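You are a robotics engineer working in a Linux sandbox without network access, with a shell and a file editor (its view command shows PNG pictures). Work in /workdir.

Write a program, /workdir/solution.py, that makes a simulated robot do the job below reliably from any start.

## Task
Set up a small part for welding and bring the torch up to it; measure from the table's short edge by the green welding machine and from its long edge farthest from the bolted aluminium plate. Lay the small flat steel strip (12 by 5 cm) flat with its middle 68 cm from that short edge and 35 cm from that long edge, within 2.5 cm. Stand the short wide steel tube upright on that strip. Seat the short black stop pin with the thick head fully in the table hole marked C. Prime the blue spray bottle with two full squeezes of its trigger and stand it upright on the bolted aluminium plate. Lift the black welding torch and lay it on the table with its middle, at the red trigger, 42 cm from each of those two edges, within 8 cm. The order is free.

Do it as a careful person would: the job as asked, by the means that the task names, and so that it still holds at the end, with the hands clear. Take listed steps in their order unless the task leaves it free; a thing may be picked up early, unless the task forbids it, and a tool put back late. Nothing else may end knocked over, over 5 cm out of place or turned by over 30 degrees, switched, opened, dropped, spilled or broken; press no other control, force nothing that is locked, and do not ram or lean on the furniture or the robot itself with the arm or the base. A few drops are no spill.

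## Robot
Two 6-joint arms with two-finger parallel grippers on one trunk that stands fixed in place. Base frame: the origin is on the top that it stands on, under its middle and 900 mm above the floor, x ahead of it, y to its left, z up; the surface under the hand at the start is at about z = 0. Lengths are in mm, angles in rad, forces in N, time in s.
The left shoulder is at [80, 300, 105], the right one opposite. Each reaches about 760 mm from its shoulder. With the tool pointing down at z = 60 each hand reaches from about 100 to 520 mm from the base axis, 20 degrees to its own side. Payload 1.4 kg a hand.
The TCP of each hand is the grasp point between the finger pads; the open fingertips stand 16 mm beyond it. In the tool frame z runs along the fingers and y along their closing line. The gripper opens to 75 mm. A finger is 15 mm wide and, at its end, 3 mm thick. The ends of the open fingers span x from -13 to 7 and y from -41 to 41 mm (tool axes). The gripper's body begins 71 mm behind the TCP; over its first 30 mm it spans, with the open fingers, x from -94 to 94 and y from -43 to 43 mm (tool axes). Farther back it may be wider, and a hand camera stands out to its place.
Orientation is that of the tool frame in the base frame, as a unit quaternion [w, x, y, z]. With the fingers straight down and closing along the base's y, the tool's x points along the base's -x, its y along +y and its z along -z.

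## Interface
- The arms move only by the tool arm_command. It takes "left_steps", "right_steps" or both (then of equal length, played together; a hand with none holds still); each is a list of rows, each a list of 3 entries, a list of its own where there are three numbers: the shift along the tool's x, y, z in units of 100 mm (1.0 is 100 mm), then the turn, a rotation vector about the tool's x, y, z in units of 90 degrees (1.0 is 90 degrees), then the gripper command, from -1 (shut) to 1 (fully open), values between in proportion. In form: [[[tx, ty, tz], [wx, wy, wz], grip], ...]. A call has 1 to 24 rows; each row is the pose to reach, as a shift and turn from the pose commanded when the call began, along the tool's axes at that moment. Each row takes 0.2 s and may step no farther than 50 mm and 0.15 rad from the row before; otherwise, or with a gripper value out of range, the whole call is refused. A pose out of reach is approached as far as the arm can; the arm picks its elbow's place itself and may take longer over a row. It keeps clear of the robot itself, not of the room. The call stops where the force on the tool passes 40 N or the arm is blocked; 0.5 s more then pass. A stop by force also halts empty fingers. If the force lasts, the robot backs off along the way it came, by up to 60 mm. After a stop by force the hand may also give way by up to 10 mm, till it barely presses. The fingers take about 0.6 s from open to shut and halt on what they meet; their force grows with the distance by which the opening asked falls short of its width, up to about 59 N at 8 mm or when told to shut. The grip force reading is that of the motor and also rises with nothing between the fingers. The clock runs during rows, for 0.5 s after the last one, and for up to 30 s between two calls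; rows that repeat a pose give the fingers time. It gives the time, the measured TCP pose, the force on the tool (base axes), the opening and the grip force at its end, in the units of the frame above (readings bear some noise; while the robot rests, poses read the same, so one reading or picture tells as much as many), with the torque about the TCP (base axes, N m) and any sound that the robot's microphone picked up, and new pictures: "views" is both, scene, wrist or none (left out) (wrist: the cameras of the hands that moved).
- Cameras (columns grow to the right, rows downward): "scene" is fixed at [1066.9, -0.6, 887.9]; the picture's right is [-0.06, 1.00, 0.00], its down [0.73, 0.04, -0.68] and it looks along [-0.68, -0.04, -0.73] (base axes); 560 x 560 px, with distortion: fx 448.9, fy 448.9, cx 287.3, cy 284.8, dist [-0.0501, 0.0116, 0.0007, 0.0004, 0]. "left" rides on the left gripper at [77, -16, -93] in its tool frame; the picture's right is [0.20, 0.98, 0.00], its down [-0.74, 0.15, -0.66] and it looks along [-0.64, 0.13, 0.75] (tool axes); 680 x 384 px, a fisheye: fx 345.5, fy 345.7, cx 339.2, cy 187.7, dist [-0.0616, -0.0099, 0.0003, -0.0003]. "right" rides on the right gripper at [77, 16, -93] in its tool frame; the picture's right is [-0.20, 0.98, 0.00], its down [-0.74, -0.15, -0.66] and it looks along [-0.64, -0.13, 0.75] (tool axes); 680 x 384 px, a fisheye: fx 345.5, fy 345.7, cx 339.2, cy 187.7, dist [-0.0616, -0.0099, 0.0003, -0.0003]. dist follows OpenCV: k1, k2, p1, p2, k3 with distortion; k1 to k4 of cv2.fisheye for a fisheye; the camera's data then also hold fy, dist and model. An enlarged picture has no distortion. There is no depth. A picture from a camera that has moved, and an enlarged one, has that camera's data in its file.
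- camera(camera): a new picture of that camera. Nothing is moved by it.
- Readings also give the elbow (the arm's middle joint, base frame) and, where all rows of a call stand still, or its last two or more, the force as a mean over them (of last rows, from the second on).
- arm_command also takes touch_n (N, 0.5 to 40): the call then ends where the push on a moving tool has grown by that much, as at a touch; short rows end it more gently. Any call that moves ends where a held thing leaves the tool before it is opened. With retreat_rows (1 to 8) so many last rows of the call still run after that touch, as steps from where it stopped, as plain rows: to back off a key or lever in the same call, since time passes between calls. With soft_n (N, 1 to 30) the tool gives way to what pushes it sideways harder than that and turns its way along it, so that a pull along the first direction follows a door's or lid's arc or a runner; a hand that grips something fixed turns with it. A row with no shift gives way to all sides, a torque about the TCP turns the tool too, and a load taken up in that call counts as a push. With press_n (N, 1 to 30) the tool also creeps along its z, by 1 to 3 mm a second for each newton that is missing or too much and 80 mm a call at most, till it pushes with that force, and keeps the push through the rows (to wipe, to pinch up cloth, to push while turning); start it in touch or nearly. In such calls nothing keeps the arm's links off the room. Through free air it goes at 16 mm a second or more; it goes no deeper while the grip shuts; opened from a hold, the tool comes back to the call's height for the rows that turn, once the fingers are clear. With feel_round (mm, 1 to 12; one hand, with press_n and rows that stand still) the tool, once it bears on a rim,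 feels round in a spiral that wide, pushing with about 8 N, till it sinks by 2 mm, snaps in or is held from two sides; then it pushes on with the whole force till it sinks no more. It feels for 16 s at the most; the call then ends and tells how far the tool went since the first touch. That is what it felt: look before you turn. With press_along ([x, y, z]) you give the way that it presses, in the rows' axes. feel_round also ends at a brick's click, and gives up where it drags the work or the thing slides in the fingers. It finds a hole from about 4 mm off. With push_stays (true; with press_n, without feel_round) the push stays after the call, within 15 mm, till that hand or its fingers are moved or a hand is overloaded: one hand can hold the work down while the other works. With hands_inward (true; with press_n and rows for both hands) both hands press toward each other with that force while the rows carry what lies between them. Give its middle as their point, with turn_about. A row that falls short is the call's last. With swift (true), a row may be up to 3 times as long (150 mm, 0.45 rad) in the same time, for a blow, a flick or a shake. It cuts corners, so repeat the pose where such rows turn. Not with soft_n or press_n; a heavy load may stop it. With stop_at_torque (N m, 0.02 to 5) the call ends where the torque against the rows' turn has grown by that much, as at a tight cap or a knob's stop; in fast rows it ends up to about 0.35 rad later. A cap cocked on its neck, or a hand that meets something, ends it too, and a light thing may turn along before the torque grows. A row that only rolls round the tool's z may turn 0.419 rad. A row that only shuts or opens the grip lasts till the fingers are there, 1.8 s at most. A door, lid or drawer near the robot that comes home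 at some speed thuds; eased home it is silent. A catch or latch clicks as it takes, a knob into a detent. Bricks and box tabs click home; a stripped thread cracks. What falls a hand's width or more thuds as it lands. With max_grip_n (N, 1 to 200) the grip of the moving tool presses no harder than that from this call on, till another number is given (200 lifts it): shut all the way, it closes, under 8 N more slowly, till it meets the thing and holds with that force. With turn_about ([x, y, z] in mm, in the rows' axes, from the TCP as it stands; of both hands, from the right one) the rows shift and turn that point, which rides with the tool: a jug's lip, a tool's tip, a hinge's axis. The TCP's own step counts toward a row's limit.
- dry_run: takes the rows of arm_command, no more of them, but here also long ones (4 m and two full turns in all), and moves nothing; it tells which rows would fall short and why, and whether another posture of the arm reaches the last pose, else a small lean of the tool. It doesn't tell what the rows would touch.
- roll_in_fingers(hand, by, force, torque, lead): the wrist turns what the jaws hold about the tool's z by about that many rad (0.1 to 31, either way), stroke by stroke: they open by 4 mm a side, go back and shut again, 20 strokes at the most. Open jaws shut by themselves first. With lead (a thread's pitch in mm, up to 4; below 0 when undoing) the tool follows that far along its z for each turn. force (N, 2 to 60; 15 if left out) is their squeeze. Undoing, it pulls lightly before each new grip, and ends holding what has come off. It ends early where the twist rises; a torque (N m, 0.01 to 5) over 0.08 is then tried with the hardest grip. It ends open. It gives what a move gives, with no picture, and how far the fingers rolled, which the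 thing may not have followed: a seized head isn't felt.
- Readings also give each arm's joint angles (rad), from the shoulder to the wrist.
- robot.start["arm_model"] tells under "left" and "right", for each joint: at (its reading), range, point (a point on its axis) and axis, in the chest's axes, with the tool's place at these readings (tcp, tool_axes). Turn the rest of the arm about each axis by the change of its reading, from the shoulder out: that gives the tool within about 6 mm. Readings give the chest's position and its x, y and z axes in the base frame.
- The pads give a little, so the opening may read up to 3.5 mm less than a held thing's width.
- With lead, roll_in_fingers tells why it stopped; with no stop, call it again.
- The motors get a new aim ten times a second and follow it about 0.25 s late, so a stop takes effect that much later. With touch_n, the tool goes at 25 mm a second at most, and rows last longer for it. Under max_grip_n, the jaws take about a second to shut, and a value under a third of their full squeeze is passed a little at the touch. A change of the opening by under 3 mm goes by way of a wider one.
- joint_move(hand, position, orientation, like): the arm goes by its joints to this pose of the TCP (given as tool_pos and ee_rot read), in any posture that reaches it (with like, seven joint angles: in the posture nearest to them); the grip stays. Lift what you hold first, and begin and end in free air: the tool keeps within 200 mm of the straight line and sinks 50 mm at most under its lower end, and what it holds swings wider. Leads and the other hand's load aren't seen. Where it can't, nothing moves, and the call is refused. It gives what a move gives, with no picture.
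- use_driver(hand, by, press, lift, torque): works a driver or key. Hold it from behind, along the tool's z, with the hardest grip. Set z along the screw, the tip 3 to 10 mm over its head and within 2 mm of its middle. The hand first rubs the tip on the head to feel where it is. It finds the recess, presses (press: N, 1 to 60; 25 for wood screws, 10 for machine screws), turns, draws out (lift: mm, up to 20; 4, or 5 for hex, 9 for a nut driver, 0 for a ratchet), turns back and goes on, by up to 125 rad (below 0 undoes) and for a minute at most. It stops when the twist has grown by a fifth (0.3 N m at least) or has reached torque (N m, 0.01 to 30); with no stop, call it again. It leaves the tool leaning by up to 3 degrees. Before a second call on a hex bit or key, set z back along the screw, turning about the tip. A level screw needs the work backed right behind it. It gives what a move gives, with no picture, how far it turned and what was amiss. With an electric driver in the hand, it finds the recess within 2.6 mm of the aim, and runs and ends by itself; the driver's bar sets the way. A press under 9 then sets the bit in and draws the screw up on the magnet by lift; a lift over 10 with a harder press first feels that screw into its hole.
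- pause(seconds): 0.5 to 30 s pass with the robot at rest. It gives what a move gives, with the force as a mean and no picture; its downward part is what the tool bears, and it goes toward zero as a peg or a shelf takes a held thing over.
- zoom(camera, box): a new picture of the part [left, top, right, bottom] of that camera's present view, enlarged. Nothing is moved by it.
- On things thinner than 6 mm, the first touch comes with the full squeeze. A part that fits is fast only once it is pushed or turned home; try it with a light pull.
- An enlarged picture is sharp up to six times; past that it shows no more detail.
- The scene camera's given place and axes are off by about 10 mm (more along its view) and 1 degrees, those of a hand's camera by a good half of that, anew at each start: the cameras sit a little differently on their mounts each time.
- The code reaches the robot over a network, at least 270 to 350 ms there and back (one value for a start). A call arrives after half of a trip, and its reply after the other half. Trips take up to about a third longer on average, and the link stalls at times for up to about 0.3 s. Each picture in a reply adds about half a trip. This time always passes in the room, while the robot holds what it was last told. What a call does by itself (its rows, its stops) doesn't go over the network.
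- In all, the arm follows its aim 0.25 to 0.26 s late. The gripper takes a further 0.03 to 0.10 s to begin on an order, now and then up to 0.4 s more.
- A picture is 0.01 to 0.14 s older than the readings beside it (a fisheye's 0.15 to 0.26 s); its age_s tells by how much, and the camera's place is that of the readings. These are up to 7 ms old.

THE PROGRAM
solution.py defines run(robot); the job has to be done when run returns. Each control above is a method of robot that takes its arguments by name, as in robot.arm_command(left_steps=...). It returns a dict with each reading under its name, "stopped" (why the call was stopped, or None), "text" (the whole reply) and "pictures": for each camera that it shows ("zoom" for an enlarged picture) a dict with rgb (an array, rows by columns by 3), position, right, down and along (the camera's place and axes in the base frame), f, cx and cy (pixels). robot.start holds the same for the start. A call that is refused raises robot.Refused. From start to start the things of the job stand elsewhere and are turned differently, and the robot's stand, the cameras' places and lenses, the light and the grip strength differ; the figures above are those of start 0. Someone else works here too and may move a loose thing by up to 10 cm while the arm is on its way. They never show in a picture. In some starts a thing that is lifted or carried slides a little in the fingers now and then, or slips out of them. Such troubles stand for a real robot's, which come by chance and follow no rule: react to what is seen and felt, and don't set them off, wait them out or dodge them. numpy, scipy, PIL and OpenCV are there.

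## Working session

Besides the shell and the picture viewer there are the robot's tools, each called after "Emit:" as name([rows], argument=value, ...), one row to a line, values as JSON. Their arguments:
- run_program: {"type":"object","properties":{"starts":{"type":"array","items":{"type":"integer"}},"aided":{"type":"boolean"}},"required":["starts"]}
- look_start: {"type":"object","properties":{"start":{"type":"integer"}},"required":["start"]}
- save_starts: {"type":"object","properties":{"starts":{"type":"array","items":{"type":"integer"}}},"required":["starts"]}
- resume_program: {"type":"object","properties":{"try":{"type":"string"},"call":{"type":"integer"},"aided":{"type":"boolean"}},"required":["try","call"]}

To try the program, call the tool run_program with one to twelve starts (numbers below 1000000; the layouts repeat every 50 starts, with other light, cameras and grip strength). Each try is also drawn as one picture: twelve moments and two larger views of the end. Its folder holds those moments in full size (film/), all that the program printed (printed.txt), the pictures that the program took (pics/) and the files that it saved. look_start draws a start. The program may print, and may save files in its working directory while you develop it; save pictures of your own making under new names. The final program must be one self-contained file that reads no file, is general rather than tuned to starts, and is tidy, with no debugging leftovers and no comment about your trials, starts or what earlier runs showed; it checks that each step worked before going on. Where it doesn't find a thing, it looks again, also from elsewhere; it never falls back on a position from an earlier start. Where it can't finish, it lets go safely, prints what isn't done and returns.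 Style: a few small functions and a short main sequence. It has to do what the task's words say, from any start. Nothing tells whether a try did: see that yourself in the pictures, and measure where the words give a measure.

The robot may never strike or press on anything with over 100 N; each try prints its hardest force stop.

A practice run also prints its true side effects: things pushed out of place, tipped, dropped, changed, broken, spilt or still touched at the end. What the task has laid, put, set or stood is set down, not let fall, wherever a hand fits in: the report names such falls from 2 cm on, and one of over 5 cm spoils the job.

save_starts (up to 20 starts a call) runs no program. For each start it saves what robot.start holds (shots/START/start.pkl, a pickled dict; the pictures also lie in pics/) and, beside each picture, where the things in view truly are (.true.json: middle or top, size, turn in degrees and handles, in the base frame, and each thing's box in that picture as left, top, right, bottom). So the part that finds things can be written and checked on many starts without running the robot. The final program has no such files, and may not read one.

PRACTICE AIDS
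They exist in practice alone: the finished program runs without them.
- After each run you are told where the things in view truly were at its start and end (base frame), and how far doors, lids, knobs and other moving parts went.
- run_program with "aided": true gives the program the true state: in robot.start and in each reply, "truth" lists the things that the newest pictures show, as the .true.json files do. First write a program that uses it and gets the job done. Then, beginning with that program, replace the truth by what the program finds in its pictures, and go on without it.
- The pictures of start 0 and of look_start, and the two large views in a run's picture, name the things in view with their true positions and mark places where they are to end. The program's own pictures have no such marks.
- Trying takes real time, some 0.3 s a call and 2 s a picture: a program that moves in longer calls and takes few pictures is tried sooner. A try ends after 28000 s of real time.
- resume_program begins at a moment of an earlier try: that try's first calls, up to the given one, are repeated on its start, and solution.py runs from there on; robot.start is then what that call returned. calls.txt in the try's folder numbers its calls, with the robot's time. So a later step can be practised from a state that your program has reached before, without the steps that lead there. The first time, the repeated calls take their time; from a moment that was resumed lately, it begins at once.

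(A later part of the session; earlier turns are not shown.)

```bash
cd /workdir && cat src/a_geom.py src/b_grid.py src/c_kin.py
```

```text
"""Set up a small part for welding on a fixture table and bring the torch up to it.

The grid of holes in the table is the common ruler: every picture is registered on it, which
gives the true place of the camera, and so of the fingers and of the things in view.
Lengths are in mm, angles in rad; a pose is a 4 x 4 matrix in the base frame.
"""
from collections import Counter, namedtuple
from contextlib import suppress
from copy import copy
from itertools import product

import cv2
import numpy as np
from numpy.lib.stride_tricks import sliding_window_view
from numpy.linalg import inv
from scipy import ndimage
from scipy.optimize import least_squares
from scipy.spatial import ConvexHull
from scipy.spatial.transform import Rotation

PITCH, BIG_HOLE, SMALL_HOLE = 50.8, 8.0, 4.0


# ---------------------------------------------------------------- geometry

def turn(vector):
    vector = np.asarray(vector, float)
    return Rotation.from_rotvec(vector.reshape(-1, 3)).as_matrix().reshape(vector.shape + (3,))


def turn_of(matrix):
    return Rotation.from_matrix(matrix.reshape(-1, 3, 3)).as_rotvec().reshape(matrix.shape[:-1])


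def pose(place=(0, 0, 0), axes=np.eye(3)):
    result = np.zeros(np.broadcast_shapes(np.shape(place)[:-1], np.shape(axes)[:-2]) + (4, 4))
    result[..., :3, :3], result[..., :3, 3], result[..., 3, 3] = axes, place, 1
    return result


def upright(x, y, z=0.0, yaw=0.0):
    return pose((x, y, z), turn((0, 0, yaw)))


def bearing(vector):
    return np.arctan2(vector[1], vector[0])


def yaw_of(frame):
    return bearing(frame[:, 0])


def carry(frame, points):
    """Points of a frame, or of many frames, in the frame outside it."""
    points = np.asarray(points, float)
    origin = frame[..., :3, 3]
    return points @ frame[..., :3, :3].swapaxes(-1, -2) + (origin[..., None, :] if points.ndim > 1 else origin)


def nudged(frame, change):
    """The frame shifted by change[:3] and turned on the spot by change[3:], in outer axes."""
    change = np.asarray(change, float)
    return pose(frame[..., :3, 3] + change[..., :3], turn(change[..., 3:]) @ frame[..., :3, :3])


def raised(frame, height):
    return pose((0, 0, height)) @ frame


def backed(tool, distance):
    return tool @ pose((0, 0, -distance))


def gap(start, end):
    """The change that nudges start into end."""
    spin = end[..., :3, :3] @ start[..., :3, :3].swapaxes(-1, -2)
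    return np.concatenate([end[..., :3, 3] - start[..., :3, 3], turn_of(spin)], -1)


def between(start, end, shares):
    """Poses at these shares of the straight way from start to end."""
    return nudged(start, np.asarray(shares, float)[:, None] * gap(start, end))


def length(vectors):
    return np.linalg.norm(vectors, axis=-1)


def unit(vectors):
    return vectors / (length(vectors)[..., None] + 1e-12)


def at_height(points, z):
    points = np.asarray(points, float)
    return np.concatenate([points[..., :2], np.full(points.shape[:-1] + (1,), float(z))], -1)


def circle(radius, count=24):
    angles = np.arange(count) * 2 * np.pi / count
    return radius * np.c_[np.cos(angles), np.sin(angles)]


def sample(image, pixels):
    """Bilinear samples of an image; NaN outside it."""
    flat = np.nan_to_num(pixels, nan=-9).astype(np.float32).reshape(-1, 2)
    rows = np.pad(flat, ((0, 1024 - len(flat) % 1024), (0, 0))).reshape(-1, 1024, 2)
    values = cv2.remap(image, rows, None, cv2.INTER_LINEAR, borderValue=(np.nan,) * 4)
    return values.reshape(-1, *image.shape[2:])[:len(flat)].reshape(pixels.shape[:-1] + image.shape[2:])


# ---------------------------------------------------------------- pictures

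class View:
    """A picture with its lens and the pose of its camera."""

    def __init__(self, picture):
        self.log = np.log(cv2.GaussianBlur(picture["rgb"].astype(np.float32), (0, 0), 0.7) + 12)
        self.table_colour = np.median(self.log.reshape(-1, 3), 0)
        axes = np.c_[picture["right"], picture["down"], picture["along"]]
        self.told = pose(picture["position"], Rotation.from_matrix(axes).as_matrix())
        self.pose, self.doubt = self.told, None
        self.cover = np.full(self.log.shape[:2], 1e4, np.float32)
        self.focus = np.array([picture["f"], picture.get("fy", picture["f"])])
        self.centre = np.array([picture["cx"], picture["cy"]]) - 0.5
        self.model, self.dist = picture.get("model"), picture.get("dist")

    def to_pixels(self, local):
        """Pixels of points that are given in the camera's axes."""
        x, y, z = np.moveaxis(local, -1, 0)
        k = self.dist
        if self.model == "fisheye":
            side = np.hypot(x, y) + 1e-9
            angle = np.arctan2(side, z)
            scale = angle * np.polyval([k[3], k[2], k[1], k[0], 1], angle ** 2) / side
            scale = np.where(angle < 1.1, scale, np.nan)
            return np.stack([x * scale, y * scale], -1) * self.focus + self.centre
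        z = np.where(z > 0.5 * np.hypot(x, y), z, np.nan)
        a, b = x / z, y / z
        if self.model:
            r = a * a + b * b
            scale = np.polyval([k[4], k[1], k[0], 1], r)
            a, b = (a * scale + 2 * k[2] * a * b + k[3] * (r + 2 * a * a),
                    b * scale + 2 * k[3] * a * b + k[2] * (r + 2 * b * b))
        return np.stack([a, b], -1) * self.focus + self.centre

    def local(self, points):
        return (np.asarray(points, float) - self.pose[:3, 3]) @ self.pose[:3, :3]

    def project(self, points):
        return self.to_pixels(self.local(points))

    def top_view(self, image, low, high, step=1.0, z=0.0):
        """The image laid on the plane at height z (indexed by x, then y)."""
        xs, ys = np.arange(low[0], high[0], step), np.arange(low[1], high[1], step)
        points = at_height(np.stack(np.meshgrid(xs, ys, indexing="ij"), -1), z)
        pixels = self.project(points)
        return np.where(self.shows(pixels, points), sample(image, pixels), np.float32("nan"))

    def shows(self, pixels, points):
        """Whether nothing known is in front of these points at these pixels."""
        return sample(self.cover, pixels) > length(points - self.pose[:3, 3])

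    def without(self, bodies):
        """The view with what lies behind these convex bodies (sets of points) left out."""
        rest = copy(self)
        rest.cover = self.cover.copy()
        for points in bodies:
            pixels = self.project(points)
            pixels = pixels[np.isfinite(pixels).all(1)]
            if len(pixels) > 2:
                hull = cv2.convexHull(pixels.round().astype(np.int32))
                covered = cv2.fillConvexPoly(np.zeros(self.cover.shape, np.uint8), hull, 1) > 0
                rest.cover[covered] = np.minimum(rest.cover[covered], length(self.local(points)).min())
        return rest


# ---------------------------------------------------------------- the grid of holes

def rim_response(flat, radius):
    """How well a dark disc of this radius (in cells) fits at each cell of a top view."""
    along_x, along_y = (np.nan_to_num(g) for g in np.gradient(flat))
    weight = 1 / (np.hypot(along_x, along_y) + 0.06)
    reach = np.arange(-int(radius) - 3, int(radius) + 4)
    x, y = np.meshgrid(reach, reach, indexing="ij")
    distance = np.hypot(x, y) + 1e-6
    ring = np.exp(-0.5 * ((distance - radius) / 0.8) ** 2)
    ring /= ring.sum() * distance
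    return (cv2.filter2D(along_x * weight, -1, (ring * x).astype(np.float32))
            + cv2.filter2D(along_y * weight, -1, (ring * y).astype(np.float32)))


def peaks_of(response, least, apart):
    """Cells (with fractions) of the local maxima."""
    peaks = (response == ndimage.maximum_filter(response, apart)) & (response > least)
    i, j = np.array(np.nonzero(peaks[1:-1, 1:-1])) + 1
    sides = (response[i - 1, j], response[i + 1, j]), (response[i, j - 1], response[i, j + 1])
    shifts = [0.5 * (a - b) / np.minimum(a + b - 2 * response[i, j], -1e-6) for a, b in sides]
    return np.c_[i + shifts[0], j + shifts[1]]


def find_holes(view):
    """Middles of the holes in view, by the view's present pose, and which of them are big."""
    eye, ahead = view.pose[:3, 3], view.pose[:3, 2]
    half = np.clip(2.4 * eye[2], 350, 800)
    low = eye[:2] + ahead[:2] * eye[2] / max(-ahead[2], 0.6) - half
    flat = view.top_view(view.log.mean(2), low, low + 2 * half)
    holes, big = [], []
    for radius in (BIG_HOLE, SMALL_HOLE):
        cells = peaks_of(rim_response(flat, radius), 0.2, 21)
        core, middle, rim, around = (sample(flat, (cells[:, None] + circle(r))[..., ::-1]) for r in (2, 6, 9, radius + 7))
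        level = np.median(around, 1)
        depth = level - np.minimum(core.mean(1), middle.mean(1))
        alone = (depth > 0.12) & (level - around.min(1) < 0.55 * depth) & (level - rim.mean(1) < 0.55 * depth)
        wide = level - middle.mean(1) > 0.55 * depth
        near = np.linalg.norm(cells + low - eye[:2], axis=1) < 3.5 * eye[2]
        holes += list(cells[alone & near & (wide == (radius == BIG_HOLE))] + low)
        big += [radius == BIG_HOLE] * (len(holes) - len(big))
    return at_height(np.reshape(holes, (-1, 2)), 0), np.array(big, bool)


def on_table(eye, rays):
    return eye[:2] - rays[..., :2] * eye[2] / np.minimum(rays[..., 2:], -1e-3)


def grid_locks(view, holes, yaws, count=6):
    """Camera poses, near the present one, that put these holes on a square grid through the origin."""
    eye = view.pose[:3, 3]
    reach = np.linalg.norm(holes - eye, axis=1)
    rays = holes[np.argsort(reach)[:70]] - eye
    tilts = np.radians(np.linspace(-1, 1, 15) * (8 if eye[2] < 600 else 3.5))
    turns = turn(np.array(list(product(tilts, tilts, yaws))))
    rays = rays @ turns.transpose(0, 2, 1)
    rises = np.array([-18, -12, -6, 0, 6, 12, 18])
    waves = [on_table(eye + (0, 0, rise), rays).astype(np.float32) * np.float32(2 * np.pi / PITCH) for rise in rises]
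    sums = np.array([np.cos(wave).sum(1) + 1j * np.sin(wave).sum(1) for wave in waves])
    order = np.argsort(-np.abs(sums).sum(2), axis=None)[:count]
    return [pose(eye + (*(-np.angle(sums[r, t]) * PITCH / (2 * np.pi)), rises[r]), turns[t] @ view.pose[:3, :3])
            for r, t in zip(*np.unravel_index(order, sums.shape[:2]))]


def fit_to_holes(start, rays, slack):
    """Refine a camera pose on rays to holes (camera axes); gives it, the holes' nodes, which fit, and its covariance."""
    rays = rays / np.linalg.norm(rays, axis=1, keepdims=True)
    hits = on_table(start[:3, 3], rays @ start[:3, :3].T)
    nodes = at_height(np.round(hits / PITCH) * PITCH, 0)
    near = np.linalg.norm(hits - nodes[:, :2], axis=1) < slack

    def misses(change):
        frame = nudged(start, change)
        to_nodes = nodes - frame[:3, 3]
        distance = np.linalg.norm(to_nodes, axis=1, keepdims=True)
        return (to_nodes / distance - rays @ frame[:3, :3].T) / (0.0015 + 0.25 / distance)

    fit = least_squares(lambda change: np.r_[misses(change)[near].ravel(), change[:3] / 30, change[3:] / 0.15],
                        np.zeros(6), loss="soft_l1" if slack > 5 else "cauchy", x_scale=[1, 1, 1, 0.004, 0.004, 0.004])
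    return nudged(start, fit.x), nodes, length(misses(fit.x)) < 1.5, inv(fit.jac.T @ fit.jac)


def register(view, most_yaw=7.5, most_shift=36):
    """Correct the view's pose on a grid with a big hole at the origin; gives the holes matched, none if it fails."""
    guess, yaws = view.pose, np.radians(np.arange(-most_yaw, most_yaw + 0.1, 1.5))
    holes, big = find_holes(view)
    if len(holes) < 8:
        return holes[:0]
    rays = view.local(holes)
    fits = [fit_to_holes(fit_to_holes(lock, rays, 12)[0], rays, 5) for lock in grid_locks(view, holes, yaws)]
    view.pose = max(fits, key=lambda fit: fit[2].sum())[0]
    holes, big = find_holes(view)
    rays = view.local(holes)
    found, nodes, fitting, doubt = fit_to_holes(fit_to_holes(view.pose, rays, 5)[0], rays, 3)
    odd = np.mean(np.r_[(np.round(nodes.sum(1) / PITCH) % 2 == big)[fitting], 0.5]) > 0.5
    shifts = [PITCH * np.array([i, j, 0]) for i, j in product(range(-2, 3), repeat=2) if (i + j) % 2 == odd]
    shift = min(shifts, key=lambda s: np.linalg.norm(found[:3, 3] + s - guess[:3, 3]))
    found[:3, 3] += shift
    good = fitting.sum() >= max(9, 0.4 * len(holes)) and length(gap(guess, found)[:3]) < most_shift
    view.pose, view.doubt = (found, doubt) if good else (guess, None)
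    return nodes[fitting] + shift if good else holes[:0]


# ---------------------------------------------------------------- the robot's build

FOOT, FOOT_PLATE = np.array([(60, 300, 0), (45, 110, 10)])
LINKS = np.array([(20, 0, 105), (0, 0, 264), (-60, 0, 245), (0, 0, 74), (0, 0, 0), (43.5, 0, 166.5)])
JOINT_AXES = np.eye(3)[[2, 1, 1, 1, 0, 2]]
JOINT_LOW = np.array([-2.5, -1.53, 0.04, -1.535, -1.535, -2.055])
JOINT_HIGH = np.array([2.5, 2.05, 3.05, 1.535, 1.535, 2.055])
WIDE_OPEN, FINGERTIP = 75.0, 16.0
# One finger as its camera sees it, with y counted outward from the pad.
FINGER_OUTLINE = np.array([(7, 18, -40), (7, 11.5, -25), (7, 6.3, -10), (7, 4.8, 0), (7, 3.3, 8), (7, 2.2, 13.5),
                           (4.5, 2.6, 16), (-3.5, 0.5, 16), (-8, 0, 8), (-15, 0, 0), (-22.1, 0, -10), (-30.2, 0, -22)])
# Slices of one finger: z, the x of its slanted edge, its thickness.
FINGER_SLICES = [(14.5, -6, 3), (8, -12, 3.6), (0, -19, 5), (-10, -28, 7), (-22, -40, 12), (-36, -58, 18), (-52, -97, 27)]


def links(joints):
    """Poses of the arm's links from its foot out, for one or many sets of joint angles; the last is the tool's."""
    spins = turn(JOINT_AXES * np.asarray(joints)[..., None])
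    frames = pose((spins @ LINKS[..., None])[..., 0], spins)
    for k in range(1, 6):
        frames[..., k, :, :] = frames[..., k - 1, :, :] @ frames[..., k, :, :]
    return frames


def joints_for(tool):
    """Joint angles that reach a tool pose (given from the arm's foot) with the elbow up."""
    x, y, z = np.moveaxis(carry(tool, -LINKS[5]), -1, 0)
    swing = np.arctan2(y, x)
    axes = turn(-swing[..., None] * JOINT_AXES[0]) @ tool[..., :3, :3]
    pitch = np.arctan2(axes[..., 0, 2], axes[..., 2, 2]) % (2 * np.pi)
    bend = -np.arcsin(np.clip(axes[..., 1, 2], -1, 1))
    roll = np.arctan2(axes[..., 1, 0], axes[..., 1, 1])
    out = np.hypot(x, y) - LINKS[0, 0] - LINKS[3, 2] * np.sin(pitch)
    up = z - LINKS[0, 2] - LINKS[3, 2] * np.cos(pitch)
    upper, fore = length(LINKS[1:3])
    cosine = np.clip((out ** 2 + up ** 2 - upper ** 2 - fore ** 2) / (2 * upper * fore), -1, 1)
    fold = np.arccos(cosine)
    shoulder = np.arctan2(out, up) - np.arctan2(fore * np.sin(fold), upper + fore * cosine)
    elbow = fold - np.arctan2(LINKS[2, 0], LINKS[2, 2])
    return np.stack([swing, shoulder, elbow, pitch - shoulder - elbow, bend, roll], -1)


def joint_room(joints, give=0.0):
    """How far (as mm at the hand) the joints are from their ends and the arm from being stretched; the wrist may give."""
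    ends = np.minimum(joints - JOINT_LOW, JOINT_HIGH + give * np.eye(6)[3] - joints).min(-1)
    return np.minimum(140 * ends, 512 - 516 * np.cos((joints[..., 2] - 0.24) / 2))


def gravity_torques(frames):
    """Rough torques (N m) about the joints that bear the weight of the hand."""
    middle, torques = carry(frames[..., 5, :, :], (-43, 0, -110)), np.zeros(frames.shape[:-2])
    for k in range(1, 5):
        moment = np.cross(middle - frames[..., k - 1, :3, 3], (0, 0, -0.00981))
        torques[..., k] = (moment * (frames[..., k, :3, :3] @ JOINT_AXES[k])).sum(-1)
    return torques


def tools_at(places, headings, leans):
    """Tool poses of all these kinds: fingers down and closing across the heading, then leaned to point along it."""
    return np.array([pose(place, turn((0, 0, heading)) @ turn((0, np.pi - lean, 0)))
                     for place, heading, lean in product(places, headings, leans)])


def fingers(opening, margin):
    """The ends and the roots of the two fingers and their rail, as convex sets of points in the tool frame."""
    rings = np.array([[(x, opening / 2 + y, z + margin) for x in (edge - margin, 7 + margin) for y in (-margin, thick + margin)]
                      for z, edge, thick in FINGER_SLICES])
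    pieces = [rings[:5].reshape(-1, 3), rings[4:].reshape(-1, 3)]
    return pieces + [piece * (1, -1, 1) for piece in pieces] + [np.array(list(product((-99, 6), range(-70, 71, 20), (-75, -68))))]


def hand_balls(side, opening):
    """Balls (x, y, z, radius) in the tool frame that fill the fingers, the gripper and its camera."""
    balls = [(78, -16 * side, -94, 22), (45, -10 * side, -104, 14), (15, -5 * side, -112, 14)]
    balls += [(-43.5, 0, z, 33) for z in (-105, -135, -165)] + [(-84, 0, -95, 18)]
    balls += [(x, y, -74, 15) for x in (-82, -57, -31, -6) for y in (-33, -11, 11, 33)]
    for (z, edge, thick), sign in product(FINGER_SLICES, (-1, 1)):
        xs = np.linspace(edge + thick / 2, 7 - thick / 2, 2 + int((7 - edge - thick) / max(thick, 8)))
        balls += [(x, sign * (opening + thick) / 2, z, thick / 2) for x in xs]
    return np.array(balls, float)


def arm_balls(frames):
    """Balls that fill the wrist and the forearm, for one or many postures."""
    wrist = carry(frames[..., 3, :, :], [(-70, 0, 0), (-45, 0, 25), (0, 0, -74)])
    forearm = carry(frames[..., 2, :, :], [(0, 0, -60), (0, 0, -120), (0, 0, -180)])
    return np.concatenate([wrist, forearm], -2), np.array([40, 34, 44, 34, 34, 34])


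def to_segment(points, start, end):
    along = (end - start)[..., None, :]
    points = points - start[..., None, :]
    share = np.clip((points * along).sum(-1) / (along ** 2).sum(-1), 0, 1)
    return length(points - share[..., None] * along)
```

```bash
cd /workdir && cat src/d_things.py src/e_see.py src/e_table.py
```

```text
# ---------------------------------------------------------------- the things

# Weights on log R, G, B that make a thing stand out from the table.
DARK, BLUE, NAVY, STEEL = np.float32([(-0.33, -0.33, -0.33), (-1, 0.2, 0.8), (-1.2, 0, 0.6), (-1.6, -0.3, 1.6)])
RED, ORANGE, GREEN, ANY = np.float32([(1, -1, 0), (1, 0, -1), (-0.6, 1.3, -0.7), (0, 0, 0)])


def lathe(*rings, power=2.0):
    """Points of a body of rings, each (z, radius) or (z, half length, half width)."""
    ring = circle(1, 28)
    ring = np.sign(ring) * np.abs(ring) ** (2 / power)
    return np.concatenate([at_height(ring * radii, z) for z, *radii in rings])


def slab(profile, width):
    """Points of a prism across y with this (x, z) profile."""
    return np.array([(x, y, z) for x, z in profile for y in (-width / 2, width / 2)], float)


def block(x0, x1, width, z0, z1):
    return slab(product((x0, x1), (z0, z1)), width)


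def laid(points, z, x=0.0, y=0.0, yaw=0.0):
    """Points of a body along z, laid along x at this height."""
    return carry(upright(x, y, z, yaw) @ pose(axes=turn((0, np.pi / 2, 0))), points)


# Tool poses on a thing, its width there, the opening to come with, a penalty, and a turn that shutting takes out.
Grip = namedtuple("Grip", "tools width opening cost skew", defaults=[np.eye(4)])
ALL_ROUND, ALONG, ACROSS = np.arange(24) * np.pi / 12, (0, np.pi), (np.pi / 2, -np.pi / 2)


class Thing:
    """A body of convex parts and flat marks, each with its colour cue; the ways to grip it; where it is believed to be."""

    def __init__(self, name, parts, probes=(), grips=(), period=2 * np.pi, lying=(), marks=(), extras=()):
        self.name, self.parts, self.marks, self.probes, self.grips = name, parts, marks, probes, grips
        self.period, self.rests = period, [np.eye(4), *lying]
        self.solids = [points for points, _ in parts] + list(extras)
        self.points = np.concatenate(self.solids)
        self.faces = [np.unique(ConvexHull(points).equations.round(4), axis=0) for points in self.solids]
        self.middle = (self.points.min(0) + self.points.max(0)) / 2
        self.radius = length(self.points - self.middle).max()
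        self.skin = skin_of(self.solids)
        self.flat = np.ptp(self.points[:, 2]) < 15
        self.pose, self.was_lifted = None, False

    def distance(self, points, frame=None):
        """Distance of points from the body; a lower bound where it is large."""
        local = carry(inv(self.pose if frame is None else frame), points.reshape(-1, 3))
        result = length(local - np.clip(local, self.points.min(0), self.points.max(0)))
        near = result < 70
        result[near] = np.min([(local[near] @ f[:, :3].T + f[:, 3]).max(1) for f in self.faces], 0)
        return result.reshape(points.shape[:-1])

    def place(self):
        return carry(self.pose, self.middle)

    def top(self):
        return carry(self.pose, self.points)[:, 2].max()

    def stands(self):
        return self.pose is not None and self.pose[2, 2] > 0.9

    def bodies(self):
        return [carry(self.pose, points) for points in self.solids]


def skin_of(parts, apart=18):
    """Points spread evenly over the hulls of these sets of points."""
    shares = np.array([(a, b, 8 - a - b) for a in range(9) for b in range(9 - a)]) / 8
    points = np.concatenate([(shares @ part[ConvexHull(part).simplices]).reshape(-1, 3) for part in parts])
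    points = points[np.argsort(-length(points - points.mean(0)))]
    return points[np.unique(np.floor(points / apart), axis=0, return_index=True)[1]]


def make_things():
    on_side = turn((0, np.pi / 2, 0))
    steep, slanted = (0, 0.2, -0.2), (0.5, 0.8, 1.0, -0.5, -0.8, -1.0)
    strip = Thing(
        "strip", [(block(-59.7, 59.7, 49.4, 5.4, 6), STEEL)],
        [(STEEL, list(product((-50, -25, 0, 25, 50), (-16, 0, 16), (5,))))],
        [Grip(tools_at([(x, 0, 17)], ALONG, [0]), 50, opening, abs(x) / 4 + (70 - opening) / 2)
         for x in (0, -22, 22) for opening in (70, 61)], np.pi, extras=[block(-60, 60, 50, 0, 6)])
    tube = Thing(
        "tube", [(lathe((0, 18.6), (30, 18.6)), ANY)], [(DARK, lathe((30, 12.5))[::2], lathe((30, 17.3))[::2])],
        [Grip(tools_at([(0, 0, 23)], ALL_ROUND, steep), 38, 64, 0),
         Grip(tools_at([(0, 0, 23)], ALL_ROUND, slanted), 38, 56, 8)],
        0, [pose((-15, 0, 19), on_side)],
        [(lathe((z, radius)), cue) for z in (0, 30) for radius, cue in ((16.2, DARK), (18.8, -DARK))])
    pin = Thing(
        "pin", [(lathe((22, 11.5), (23, 12.1), (63.8, 12.1), (64.7, 11.2)), DARK), (lathe((0, 5.2), (2, 7.2), (22, 7.2)), ANY)],
        [(DARK, np.r_[lathe((30, 7), (55, 7))[::7], [(0, 0, 10), (0, 0, 20), (0, 0, 40)]])],
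        [Grip(tools_at([(0, 0, 52)], ALL_ROUND, [0]), 24.6, 56, 0),
         Grip(backed(tools_at([(0, 0, 45)], ALL_ROUND, steep + slanted), 7), 24.6, 48, 8)],
        0, [pose((-40, 0, 12.3), on_side)], [(lathe((64.7, 11.2)), DARK)])
    bottle = Thing("bottle", [
        (lathe((0, 38, 23), (5, 41, 26), (72, 41, 26), (88, 38.5, 24.5), (100, 33, 21.5), power=2.3), NAVY),
        (lathe((100, 33, 21.5), (120, 22, 16.5), (135, 15, 14), power=2.2), NAVY),
        (lathe((135, 13.7), (194, 13.3)), NAVY),
        (lathe((164, 16.3), (183, 16.3)), NAVY),
        (slab([(-32, 211), (-25, 221), (42, 224.5), (44, 205), (10, 194), (-16, 192.5)], 23), ANY),
        (slab([(-38, 185), (-32, 211), (-16, 192.5), (-32, 182)], 23), ANY),
        (block(44, 58, 16, 208, 223), NAVY),
        (slab([(31, 201), (40, 203), (47, 176), (40, 178)], 14), NAVY),
        (slab([(47, 176), (40, 178), (38, 157), (44, 157)], 14), NAVY)],
        [(BLUE, [(x, 0, 85) for x in (-32, -16, 0, 16, 32)] + [(0, 0, z) for z in (10, 110, 130, 150, 175)]
          + [(-32, 0, 10), (32, 0, 10), (51, 0, 215), (42, 0, 165), (41, 0, 185)])],
        [Grip(tools_at([(-3, 0, 208)], ALONG, (0.75, 0.9, 1.05, 1.2, 1.35)), 23, 75, 30 * skew ** 2, upright(0, 0, 0, skew))
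         for skew in np.arange(-5, 6) * 0.14]
        + [Grip(backed(tools_at([(0, 0, 144)], np.add.outer(ACROSS, (-0.2, 0, 0.2)).ravel(), (1.38, 1.5)), 4), 27, 48, 2)],
        lying=[pose((-70, 0, 26), on_side @ turn((0, 0, s * np.pi / 2))) for s in (-1, 1)])
    torch = Thing("torch", [
        (laid(lathe((-46, 17.8), (8, 17.8), (84, 17.2), (95, 13)), 17), DARK),
        (laid(lathe((-111, 12), (-46, 13.3)), 17), DARK),
        (np.array([(x, y, z) for x, y in ((33, -14), (33, -26), (82, -21), (82, -14)) for z in (11, 23)], float), RED),
        (laid(lathe((-1, 11), (30, 11), (52, 8)), 17, 201, -33, -0.785), ORANGE)],
        [(DARK, [(x, 0, 20) for x in range(-90, 91, 30)]), (RED, [(45, -22, 20), (70, -19, 20)]),
         (ORANGE, [(210, -42, 20), (227, -59, 20)])],
        [Grip(tools_at([(8, 0, 20)], [np.pi], [0]), 33, 70, 0), Grip(tools_at([(-10, 0, 20)], ALONG, [0]), 33, 70, 6)],
        extras=[laid(lathe((94, 8), (175, 8)), 17)])
    pendant = Thing(
        "pendant", [(block(-60, 60, 150, 0, 60), DARK)],
        [(GREEN, [(10, y, 66) for y in (-24, -12, 0, 12, 24)]), (RED, [(42, -54, 80), (42, -54, 88)])],
        extras=[block(-60, 60, 150, 60, 70), lathe((60, 9), (84, 9)) + (2, 61, 0), lathe((60, 17), (92, 17)) + (42, -54, 0)])
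    plate = Thing("plate", [(block(-135, 135, 260, 0, 13), ANY)], period=np.pi / 2)
    return {thing.name: thing for thing in (strip, tube, pin, bottle, torch, pendant, plate)}


# ---------------------------------------------------------------- finding things in pictures

ON_TABLE = np.diag([15, 15, 0, 0, 0, 0.15])[[0, 1, 5]]


def seen_from(eye, points):
    """A flat projection that suits these points, and the indices of their outline in it."""
    ahead = unit(points.mean(0) - eye)
    across = unit(np.cross(ahead, (0.31, 0.57, 0.76)))
    basis = np.c_[across, np.cross(ahead, across)]

    def flatten(others):
        return 100 * (others - eye) @ basis / np.maximum((others - eye) @ ahead, 1)[:, None]

    return flatten, ConvexHull(flatten(points)).vertices


def outline(view, thing, frame):
    """Points on the thing's outline and marks (its own axes), the way the line runs there, and their colour cues."""
    eye = carry(inv(frame), view.pose[:3, 3])
    marks = [(points, cue) for points, cue in thing.marks
             if unit(eye - points.mean(0)) @ unit(points.mean(0) - thing.middle) > 0.2]
    shapes = [(points, cue, *seen_from(eye, points)) for points, cue in thing.parts + marks]
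    found, solid = [], len(thing.parts)
    for k, (points, cue, _, order) in enumerate(shapes):
        sides = np.roll(points[order], -1, 0) - points[order]
        ends = np.cumsum(length(sides))
        steps = np.arange(1.0, ends[-1], np.clip(ends[-1] / 70, 2, 5))
        side = np.searchsorted(ends, steps)
        spots = points[order][side] + sides[side] - unit(sides[side]) * (ends[side] - steps)[:, None]
        shown = carry(frame, spots)[:, 2] > -3
        for others, _, flatten, corners in shapes[:k] + shapes[k + 1:solid] if k < solid else ():
            polygon = flatten(others[corners]).astype(np.float32)
            shown &= np.array([cv2.pointPolygonTest(polygon, spot, True) < -0.3 for spot in flatten(spots).tolist()])
        found.append(np.c_[spots, unit(sides[side]), np.tile(cue, (len(spots), 1))][shown])
    return np.split(np.concatenate(found), 3, axis=1)


def edge_normals(view, points, ways):
    """Pixels of outline points and the outward normals there."""
    pixels = view.project(points)
    along = unit(view.project(points + 0.1 * ways) - pixels)
    return pixels, np.c_[along[:, 1], -along[:, 0]]


def nearest_edges(image, pixels, normals, cues, reach):
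    """For each outline pixel: how far out the best edge lies, and its strength (NaN where it is hidden)."""
    steps = np.linspace(-reach, reach, 2 * int(2 * reach) + 1)
    spots = pixels[:, None] + normals[:, None] * steps[:, None]
    slopes = sample(image, spots - normals[:, None]) - sample(image, spots + normals[:, None])
    strength = np.where(cues.any(1)[:, None], (slopes * cues[:, None]).sum(2), length(slopes) * 0.58)
    weighted = np.nan_to_num(strength) * np.exp(-0.5 * (steps / reach) ** 2)
    best = np.clip(weighted.argmax(1), 1, len(steps) - 2)
    rows = np.arange(len(best))
    before, peak, after = (np.nan_to_num(strength[rows, best + k]) for k in (-1, 0, 1))
    fraction = np.clip(0.5 * (before - after) / np.minimum(before + after - 2 * peak, -1e-6), -1, 1)
    return steps[best] + fraction * (steps[1] - steps[0]), np.where(np.isnan(strength).any(1), np.nan, peak)


def trace(view, thing, frame, reach):
    """The outline's points with the edges found within reach (mm) of them: pixels, normals, weights, and how they fit."""
    points, ways, cues = outline(view, thing, frame)
    placed = carry(frame, points)
    pixels, normals = edge_normals(view, placed, ways @ frame[:3, :3].T)
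    scale = view.focus[0] / length(view.local(carry(frame, thing.middle)))
    span = max(reach * scale, 2)
    offsets, strengths = nearest_edges(view.log, pixels, normals, cues, span)
    shown = np.isfinite(strengths) & view.shows(pixels + span * normals, placed) & view.shows(pixels - span * normals, placed)
    weights = np.clip((strengths - 0.03) / 0.12, 0, 1)
    fits = weights * np.exp(-0.5 * offsets ** 2 / (0.5 + (1.15 * scale) ** 2))
    return [column[shown] for column in (points, pixels + normals * offsets[:, None], normals, weights, fits)]


def fit_outline(thing, frame, views, free=None, pivot=None, reaches=(8, 5, 3, 2)):
    """Move the frame until the thing's outline lies on edges in the views.

    It moves on the table, or by the free nudges (each as large as is likely) of a pivot that it hangs on.
    """
    if free is None:
        free = ON_TABLE if thing.period or frame[2, 2] < 0.9 else ON_TABLE[:2]
    pivot = frame if pivot is None else pivot
    hold, amounts = inv(pivot) @ frame, np.zeros(len(free))
    for reach in reaches:
        traces = [trace(view, thing, frame, reach) for view in views]

        def misses(trial):
            moved = nudged(pivot, trial @ free) @ hold
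            return np.concatenate([np.nan_to_num(((view.project(carry(moved, points)) - edges) * normals).sum(1)) * weights
                                   for view, (points, edges, normals, weights, _) in zip(views, traces)] + [trial])

        amounts = least_squares(misses, amounts, loss="cauchy", f_scale=reach / 2, max_nfev=12).x
        frame = nudged(pivot, amounts @ free) @ hold
    return frame


def support(thing, frame, views):
    """The share of the thing's visible outline that lies on an edge of its colour."""
    fits = np.concatenate([trace(view, thing, frame, 3)[-1] for view in views])
    return fits.sum() / (len(fits) + 8)


def likely_places(thing, views, low, high, rests, count):
    """Poses within a rectangle of the table at which the thing's colours show in the views."""
    step = 4.0 if thing.radius > 30 else 2.0
    border = int((thing.radius + 70) / step)
    layers = {}

    def shifted(view, cue, point):
        key = id(view), tuple(cue), round(point[2] / 5)
        if key not in layers:
            image = np.clip(view.log @ cue - view.table_colour @ cue, -0.4, 1.5)
            layers[key] = view.top_view(image, low - border * step, high + border * step, step, 5 * key[2])
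        i, j = np.clip(np.round(point[:2] / step).astype(int), 1 - border, border - 1)
        return layers[key][border + i:i - border, border + j:j - border]

    found = []
    for rest in rests:
        period = thing.period if rest[2, 2] > 0.9 else 2 * np.pi
        for yaw in np.arange(0, max(period, 0.1), np.pi / 18 if thing.radius > 50 else np.pi / 9):
            frame = upright(0, 0, 0, yaw) @ rest
            score = np.mean([probe_score(shifted, views, frame, *probe) for probe in thing.probes], 0)
            for cell in peaks_of(score, 0.05, 7):
                found.append((score[tuple(cell.round().astype(int))], upright(*(low + cell * step)) @ frame))
    chosen = []
    for _, frame in sorted(found, key=lambda entry: -entry[0]):
        if len(chosen) < count and all(differs(thing, frame, other) > 14 for other in chosen):
            chosen.append(frame)
    return chosen


def probe_score(shifted, views, frame, cue, points, around=None):
    """Map of how much more the colour cue shows at these points than at others; if none are named, round about them."""
    points = carry(frame, points)
    if around is None:
        around = at_height(points[(points[:, :2] @ circle(1, 12).T).argmax(0), :2] + circle(20, 12), 0)
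    else:
        around = carry(frame, around)
    inside, outside = (np.array([[shifted(view, cue, point) for point in group] for view in views]) for group in (points, around))
    level = np.sort(np.nan_to_num(outside, nan=0.1), 1)[:, [int(0.6 * len(around))]]
    return np.nansum(inside - level, (0, 1)) / np.maximum(np.isfinite(inside).sum((0, 1)), 0.7 * len(points) * np.sqrt(len(views)))


def differs(thing, one, other):
    """How far (mm) the thing's surface lies apart in two poses."""
    return thing.distance(carry(one, thing.points), other).max()


def finger_outline(opening):
    """Points along the outlines of both fingers, and the way that the outline runs there."""
    sides = np.diff(FINGER_OUTLINE, axis=0)
    points = (FINGER_OUTLINE[:-1, None] + sides[:, None] * np.linspace(0.1, 0.9, 4)[:, None]).reshape(-1, 3)
    points, ways = points + (0, opening / 2, 0), unit(np.repeat(sides, 4, 0))
    return np.r_[points, points * (1, -1, 1)], np.r_[-ways, ways * (1, -1, 1)]


def fit_mount(views, told):
    """The camera's true pose on the hand, from the outlines of the open fingers in its pictures."""
    lens = copy(views[0])
    image = np.mean([view.log for view in views], 0)
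    points, ways = finger_outline(WIDE_OPEN - 0.9)
    lens.pose = told
    _, normals = edge_normals(lens, points, ways)
    shifts = np.array(list(product(np.arange(-24, 24.1, 1.5), repeat=3)))
    pixels = lens.project(points[::3] - shifts[:, None])
    grey = image.mean(2)
    contrast = sample(grey, pixels + 3 * normals[::3]) - sample(grey, pixels - 3 * normals[::3])
    change = np.r_[shifts[np.clip(np.nan_to_num(contrast), -0.3, 0.4).sum(1).argmax()], 0, 0, 0]
    spread = np.array([7, 7, 7, 0.006, 0.006, 0.006])
    for reach in (5, 3, 2, 2):
        lens.pose = nudged(told, change)
        pixels, normals = edge_normals(lens, points, ways)
        offsets, strengths = nearest_edges(image, pixels, normals, np.tile(DARK, (len(points), 1)), reach)

        def misses(trial):
            lens.pose = nudged(told, trial)
            return np.r_[(((lens.project(points) - pixels) * normals).sum(1) - offsets) * (strengths > 0.06), trial / spread]

        change = least_squares(misses, change, loss="soft_l1", x_scale=spread).x
    return nudged(told, change)


# ---------------------------------------------------------------- the table, its plate and its marked hole

TABLE_HOLES = (18, 24)


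def grid_points(low, counts):
    return at_height(np.moveaxis(np.indices(counts), 0, -1) * PITCH + low[:2], 0)


def find_table(view, nodes):
    """The places of all the table's holes, and which of them were seen."""
    grid = grid_points(np.full(2, -40 * PITCH), (81, 81))
    seen = length(grid[..., None, :] - nodes).min(-1) < 1
    score = np.where(seen, 1, -0.1 * view.shows(view.project(grid), grid))
    sums = sliding_window_view(score, TABLE_HOLES).sum((2, 3))
    i, j = np.unravel_index(sums.argmax(), sums.shape)
    window = np.s_[i:i + TABLE_HOLES[0], j:j + TABLE_HOLES[1]]
    return grid[window], seen[window]


def find_plate(plate, views, holes, seen):
    """The plate is bolted square over a patch of holes; gives the pose at which its outline shows best."""
    hidden = sliding_window_view(seen, (5, 5)).sum((2, 3)) <= 2
    frames = [pose(middle) for middle in holes[2:-2, 2:-2][hidden]]
    return max(frames, key=lambda frame: support(plate, frame, views), default=None)


def likeness(patch, pattern, where):
    """Correlation of a patch with a pattern, after any even change of light across it is taken out."""
    where = where & np.isfinite(patch)
    if where.sum() < 150:
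        return 0.0
    light = np.c_[np.argwhere(where), np.ones(where.sum())]
    both = np.c_[patch[where], pattern[where]]
    one, other = unit((both - light @ np.linalg.lstsq(light, both, rcond=None)[0]).T)
    return one @ other


def marked_c(view, hole):
    """How well the view shows a painted ring round this hole with a letter C beside it."""
    x, y = np.mgrid[-36:37, -36:37]
    patch = view.top_view(view.log.mean(2), hole[:2] - 36, hole[:2] + 36.5)
    radius, letter_radius = np.hypot(x, y), np.hypot((x + 23.5) / 1.1, y)
    ring = likeness(patch, np.exp(-0.5 * (radius - 12.4) ** 2), abs(radius - 13) < 3)
    if abs(ring) < 0.45:
        return 0.0
    closed = np.clip(2.4 - abs(letter_radius - 6.3), 0, 1)
    letter, field = closed * np.clip(abs(x + 23.5) + np.where(y < 0, -2, 1), 0, 1), (abs(x + 24) < 10) & (abs(y) < 11)
    scores = [[likeness(np.sign(ring) * np.rot90(patch, k), shape, field) for shape in (letter, closed)] for k in range(4)]
    return max(as_c * (as_c > as_o) for as_c, as_o in scores)
```

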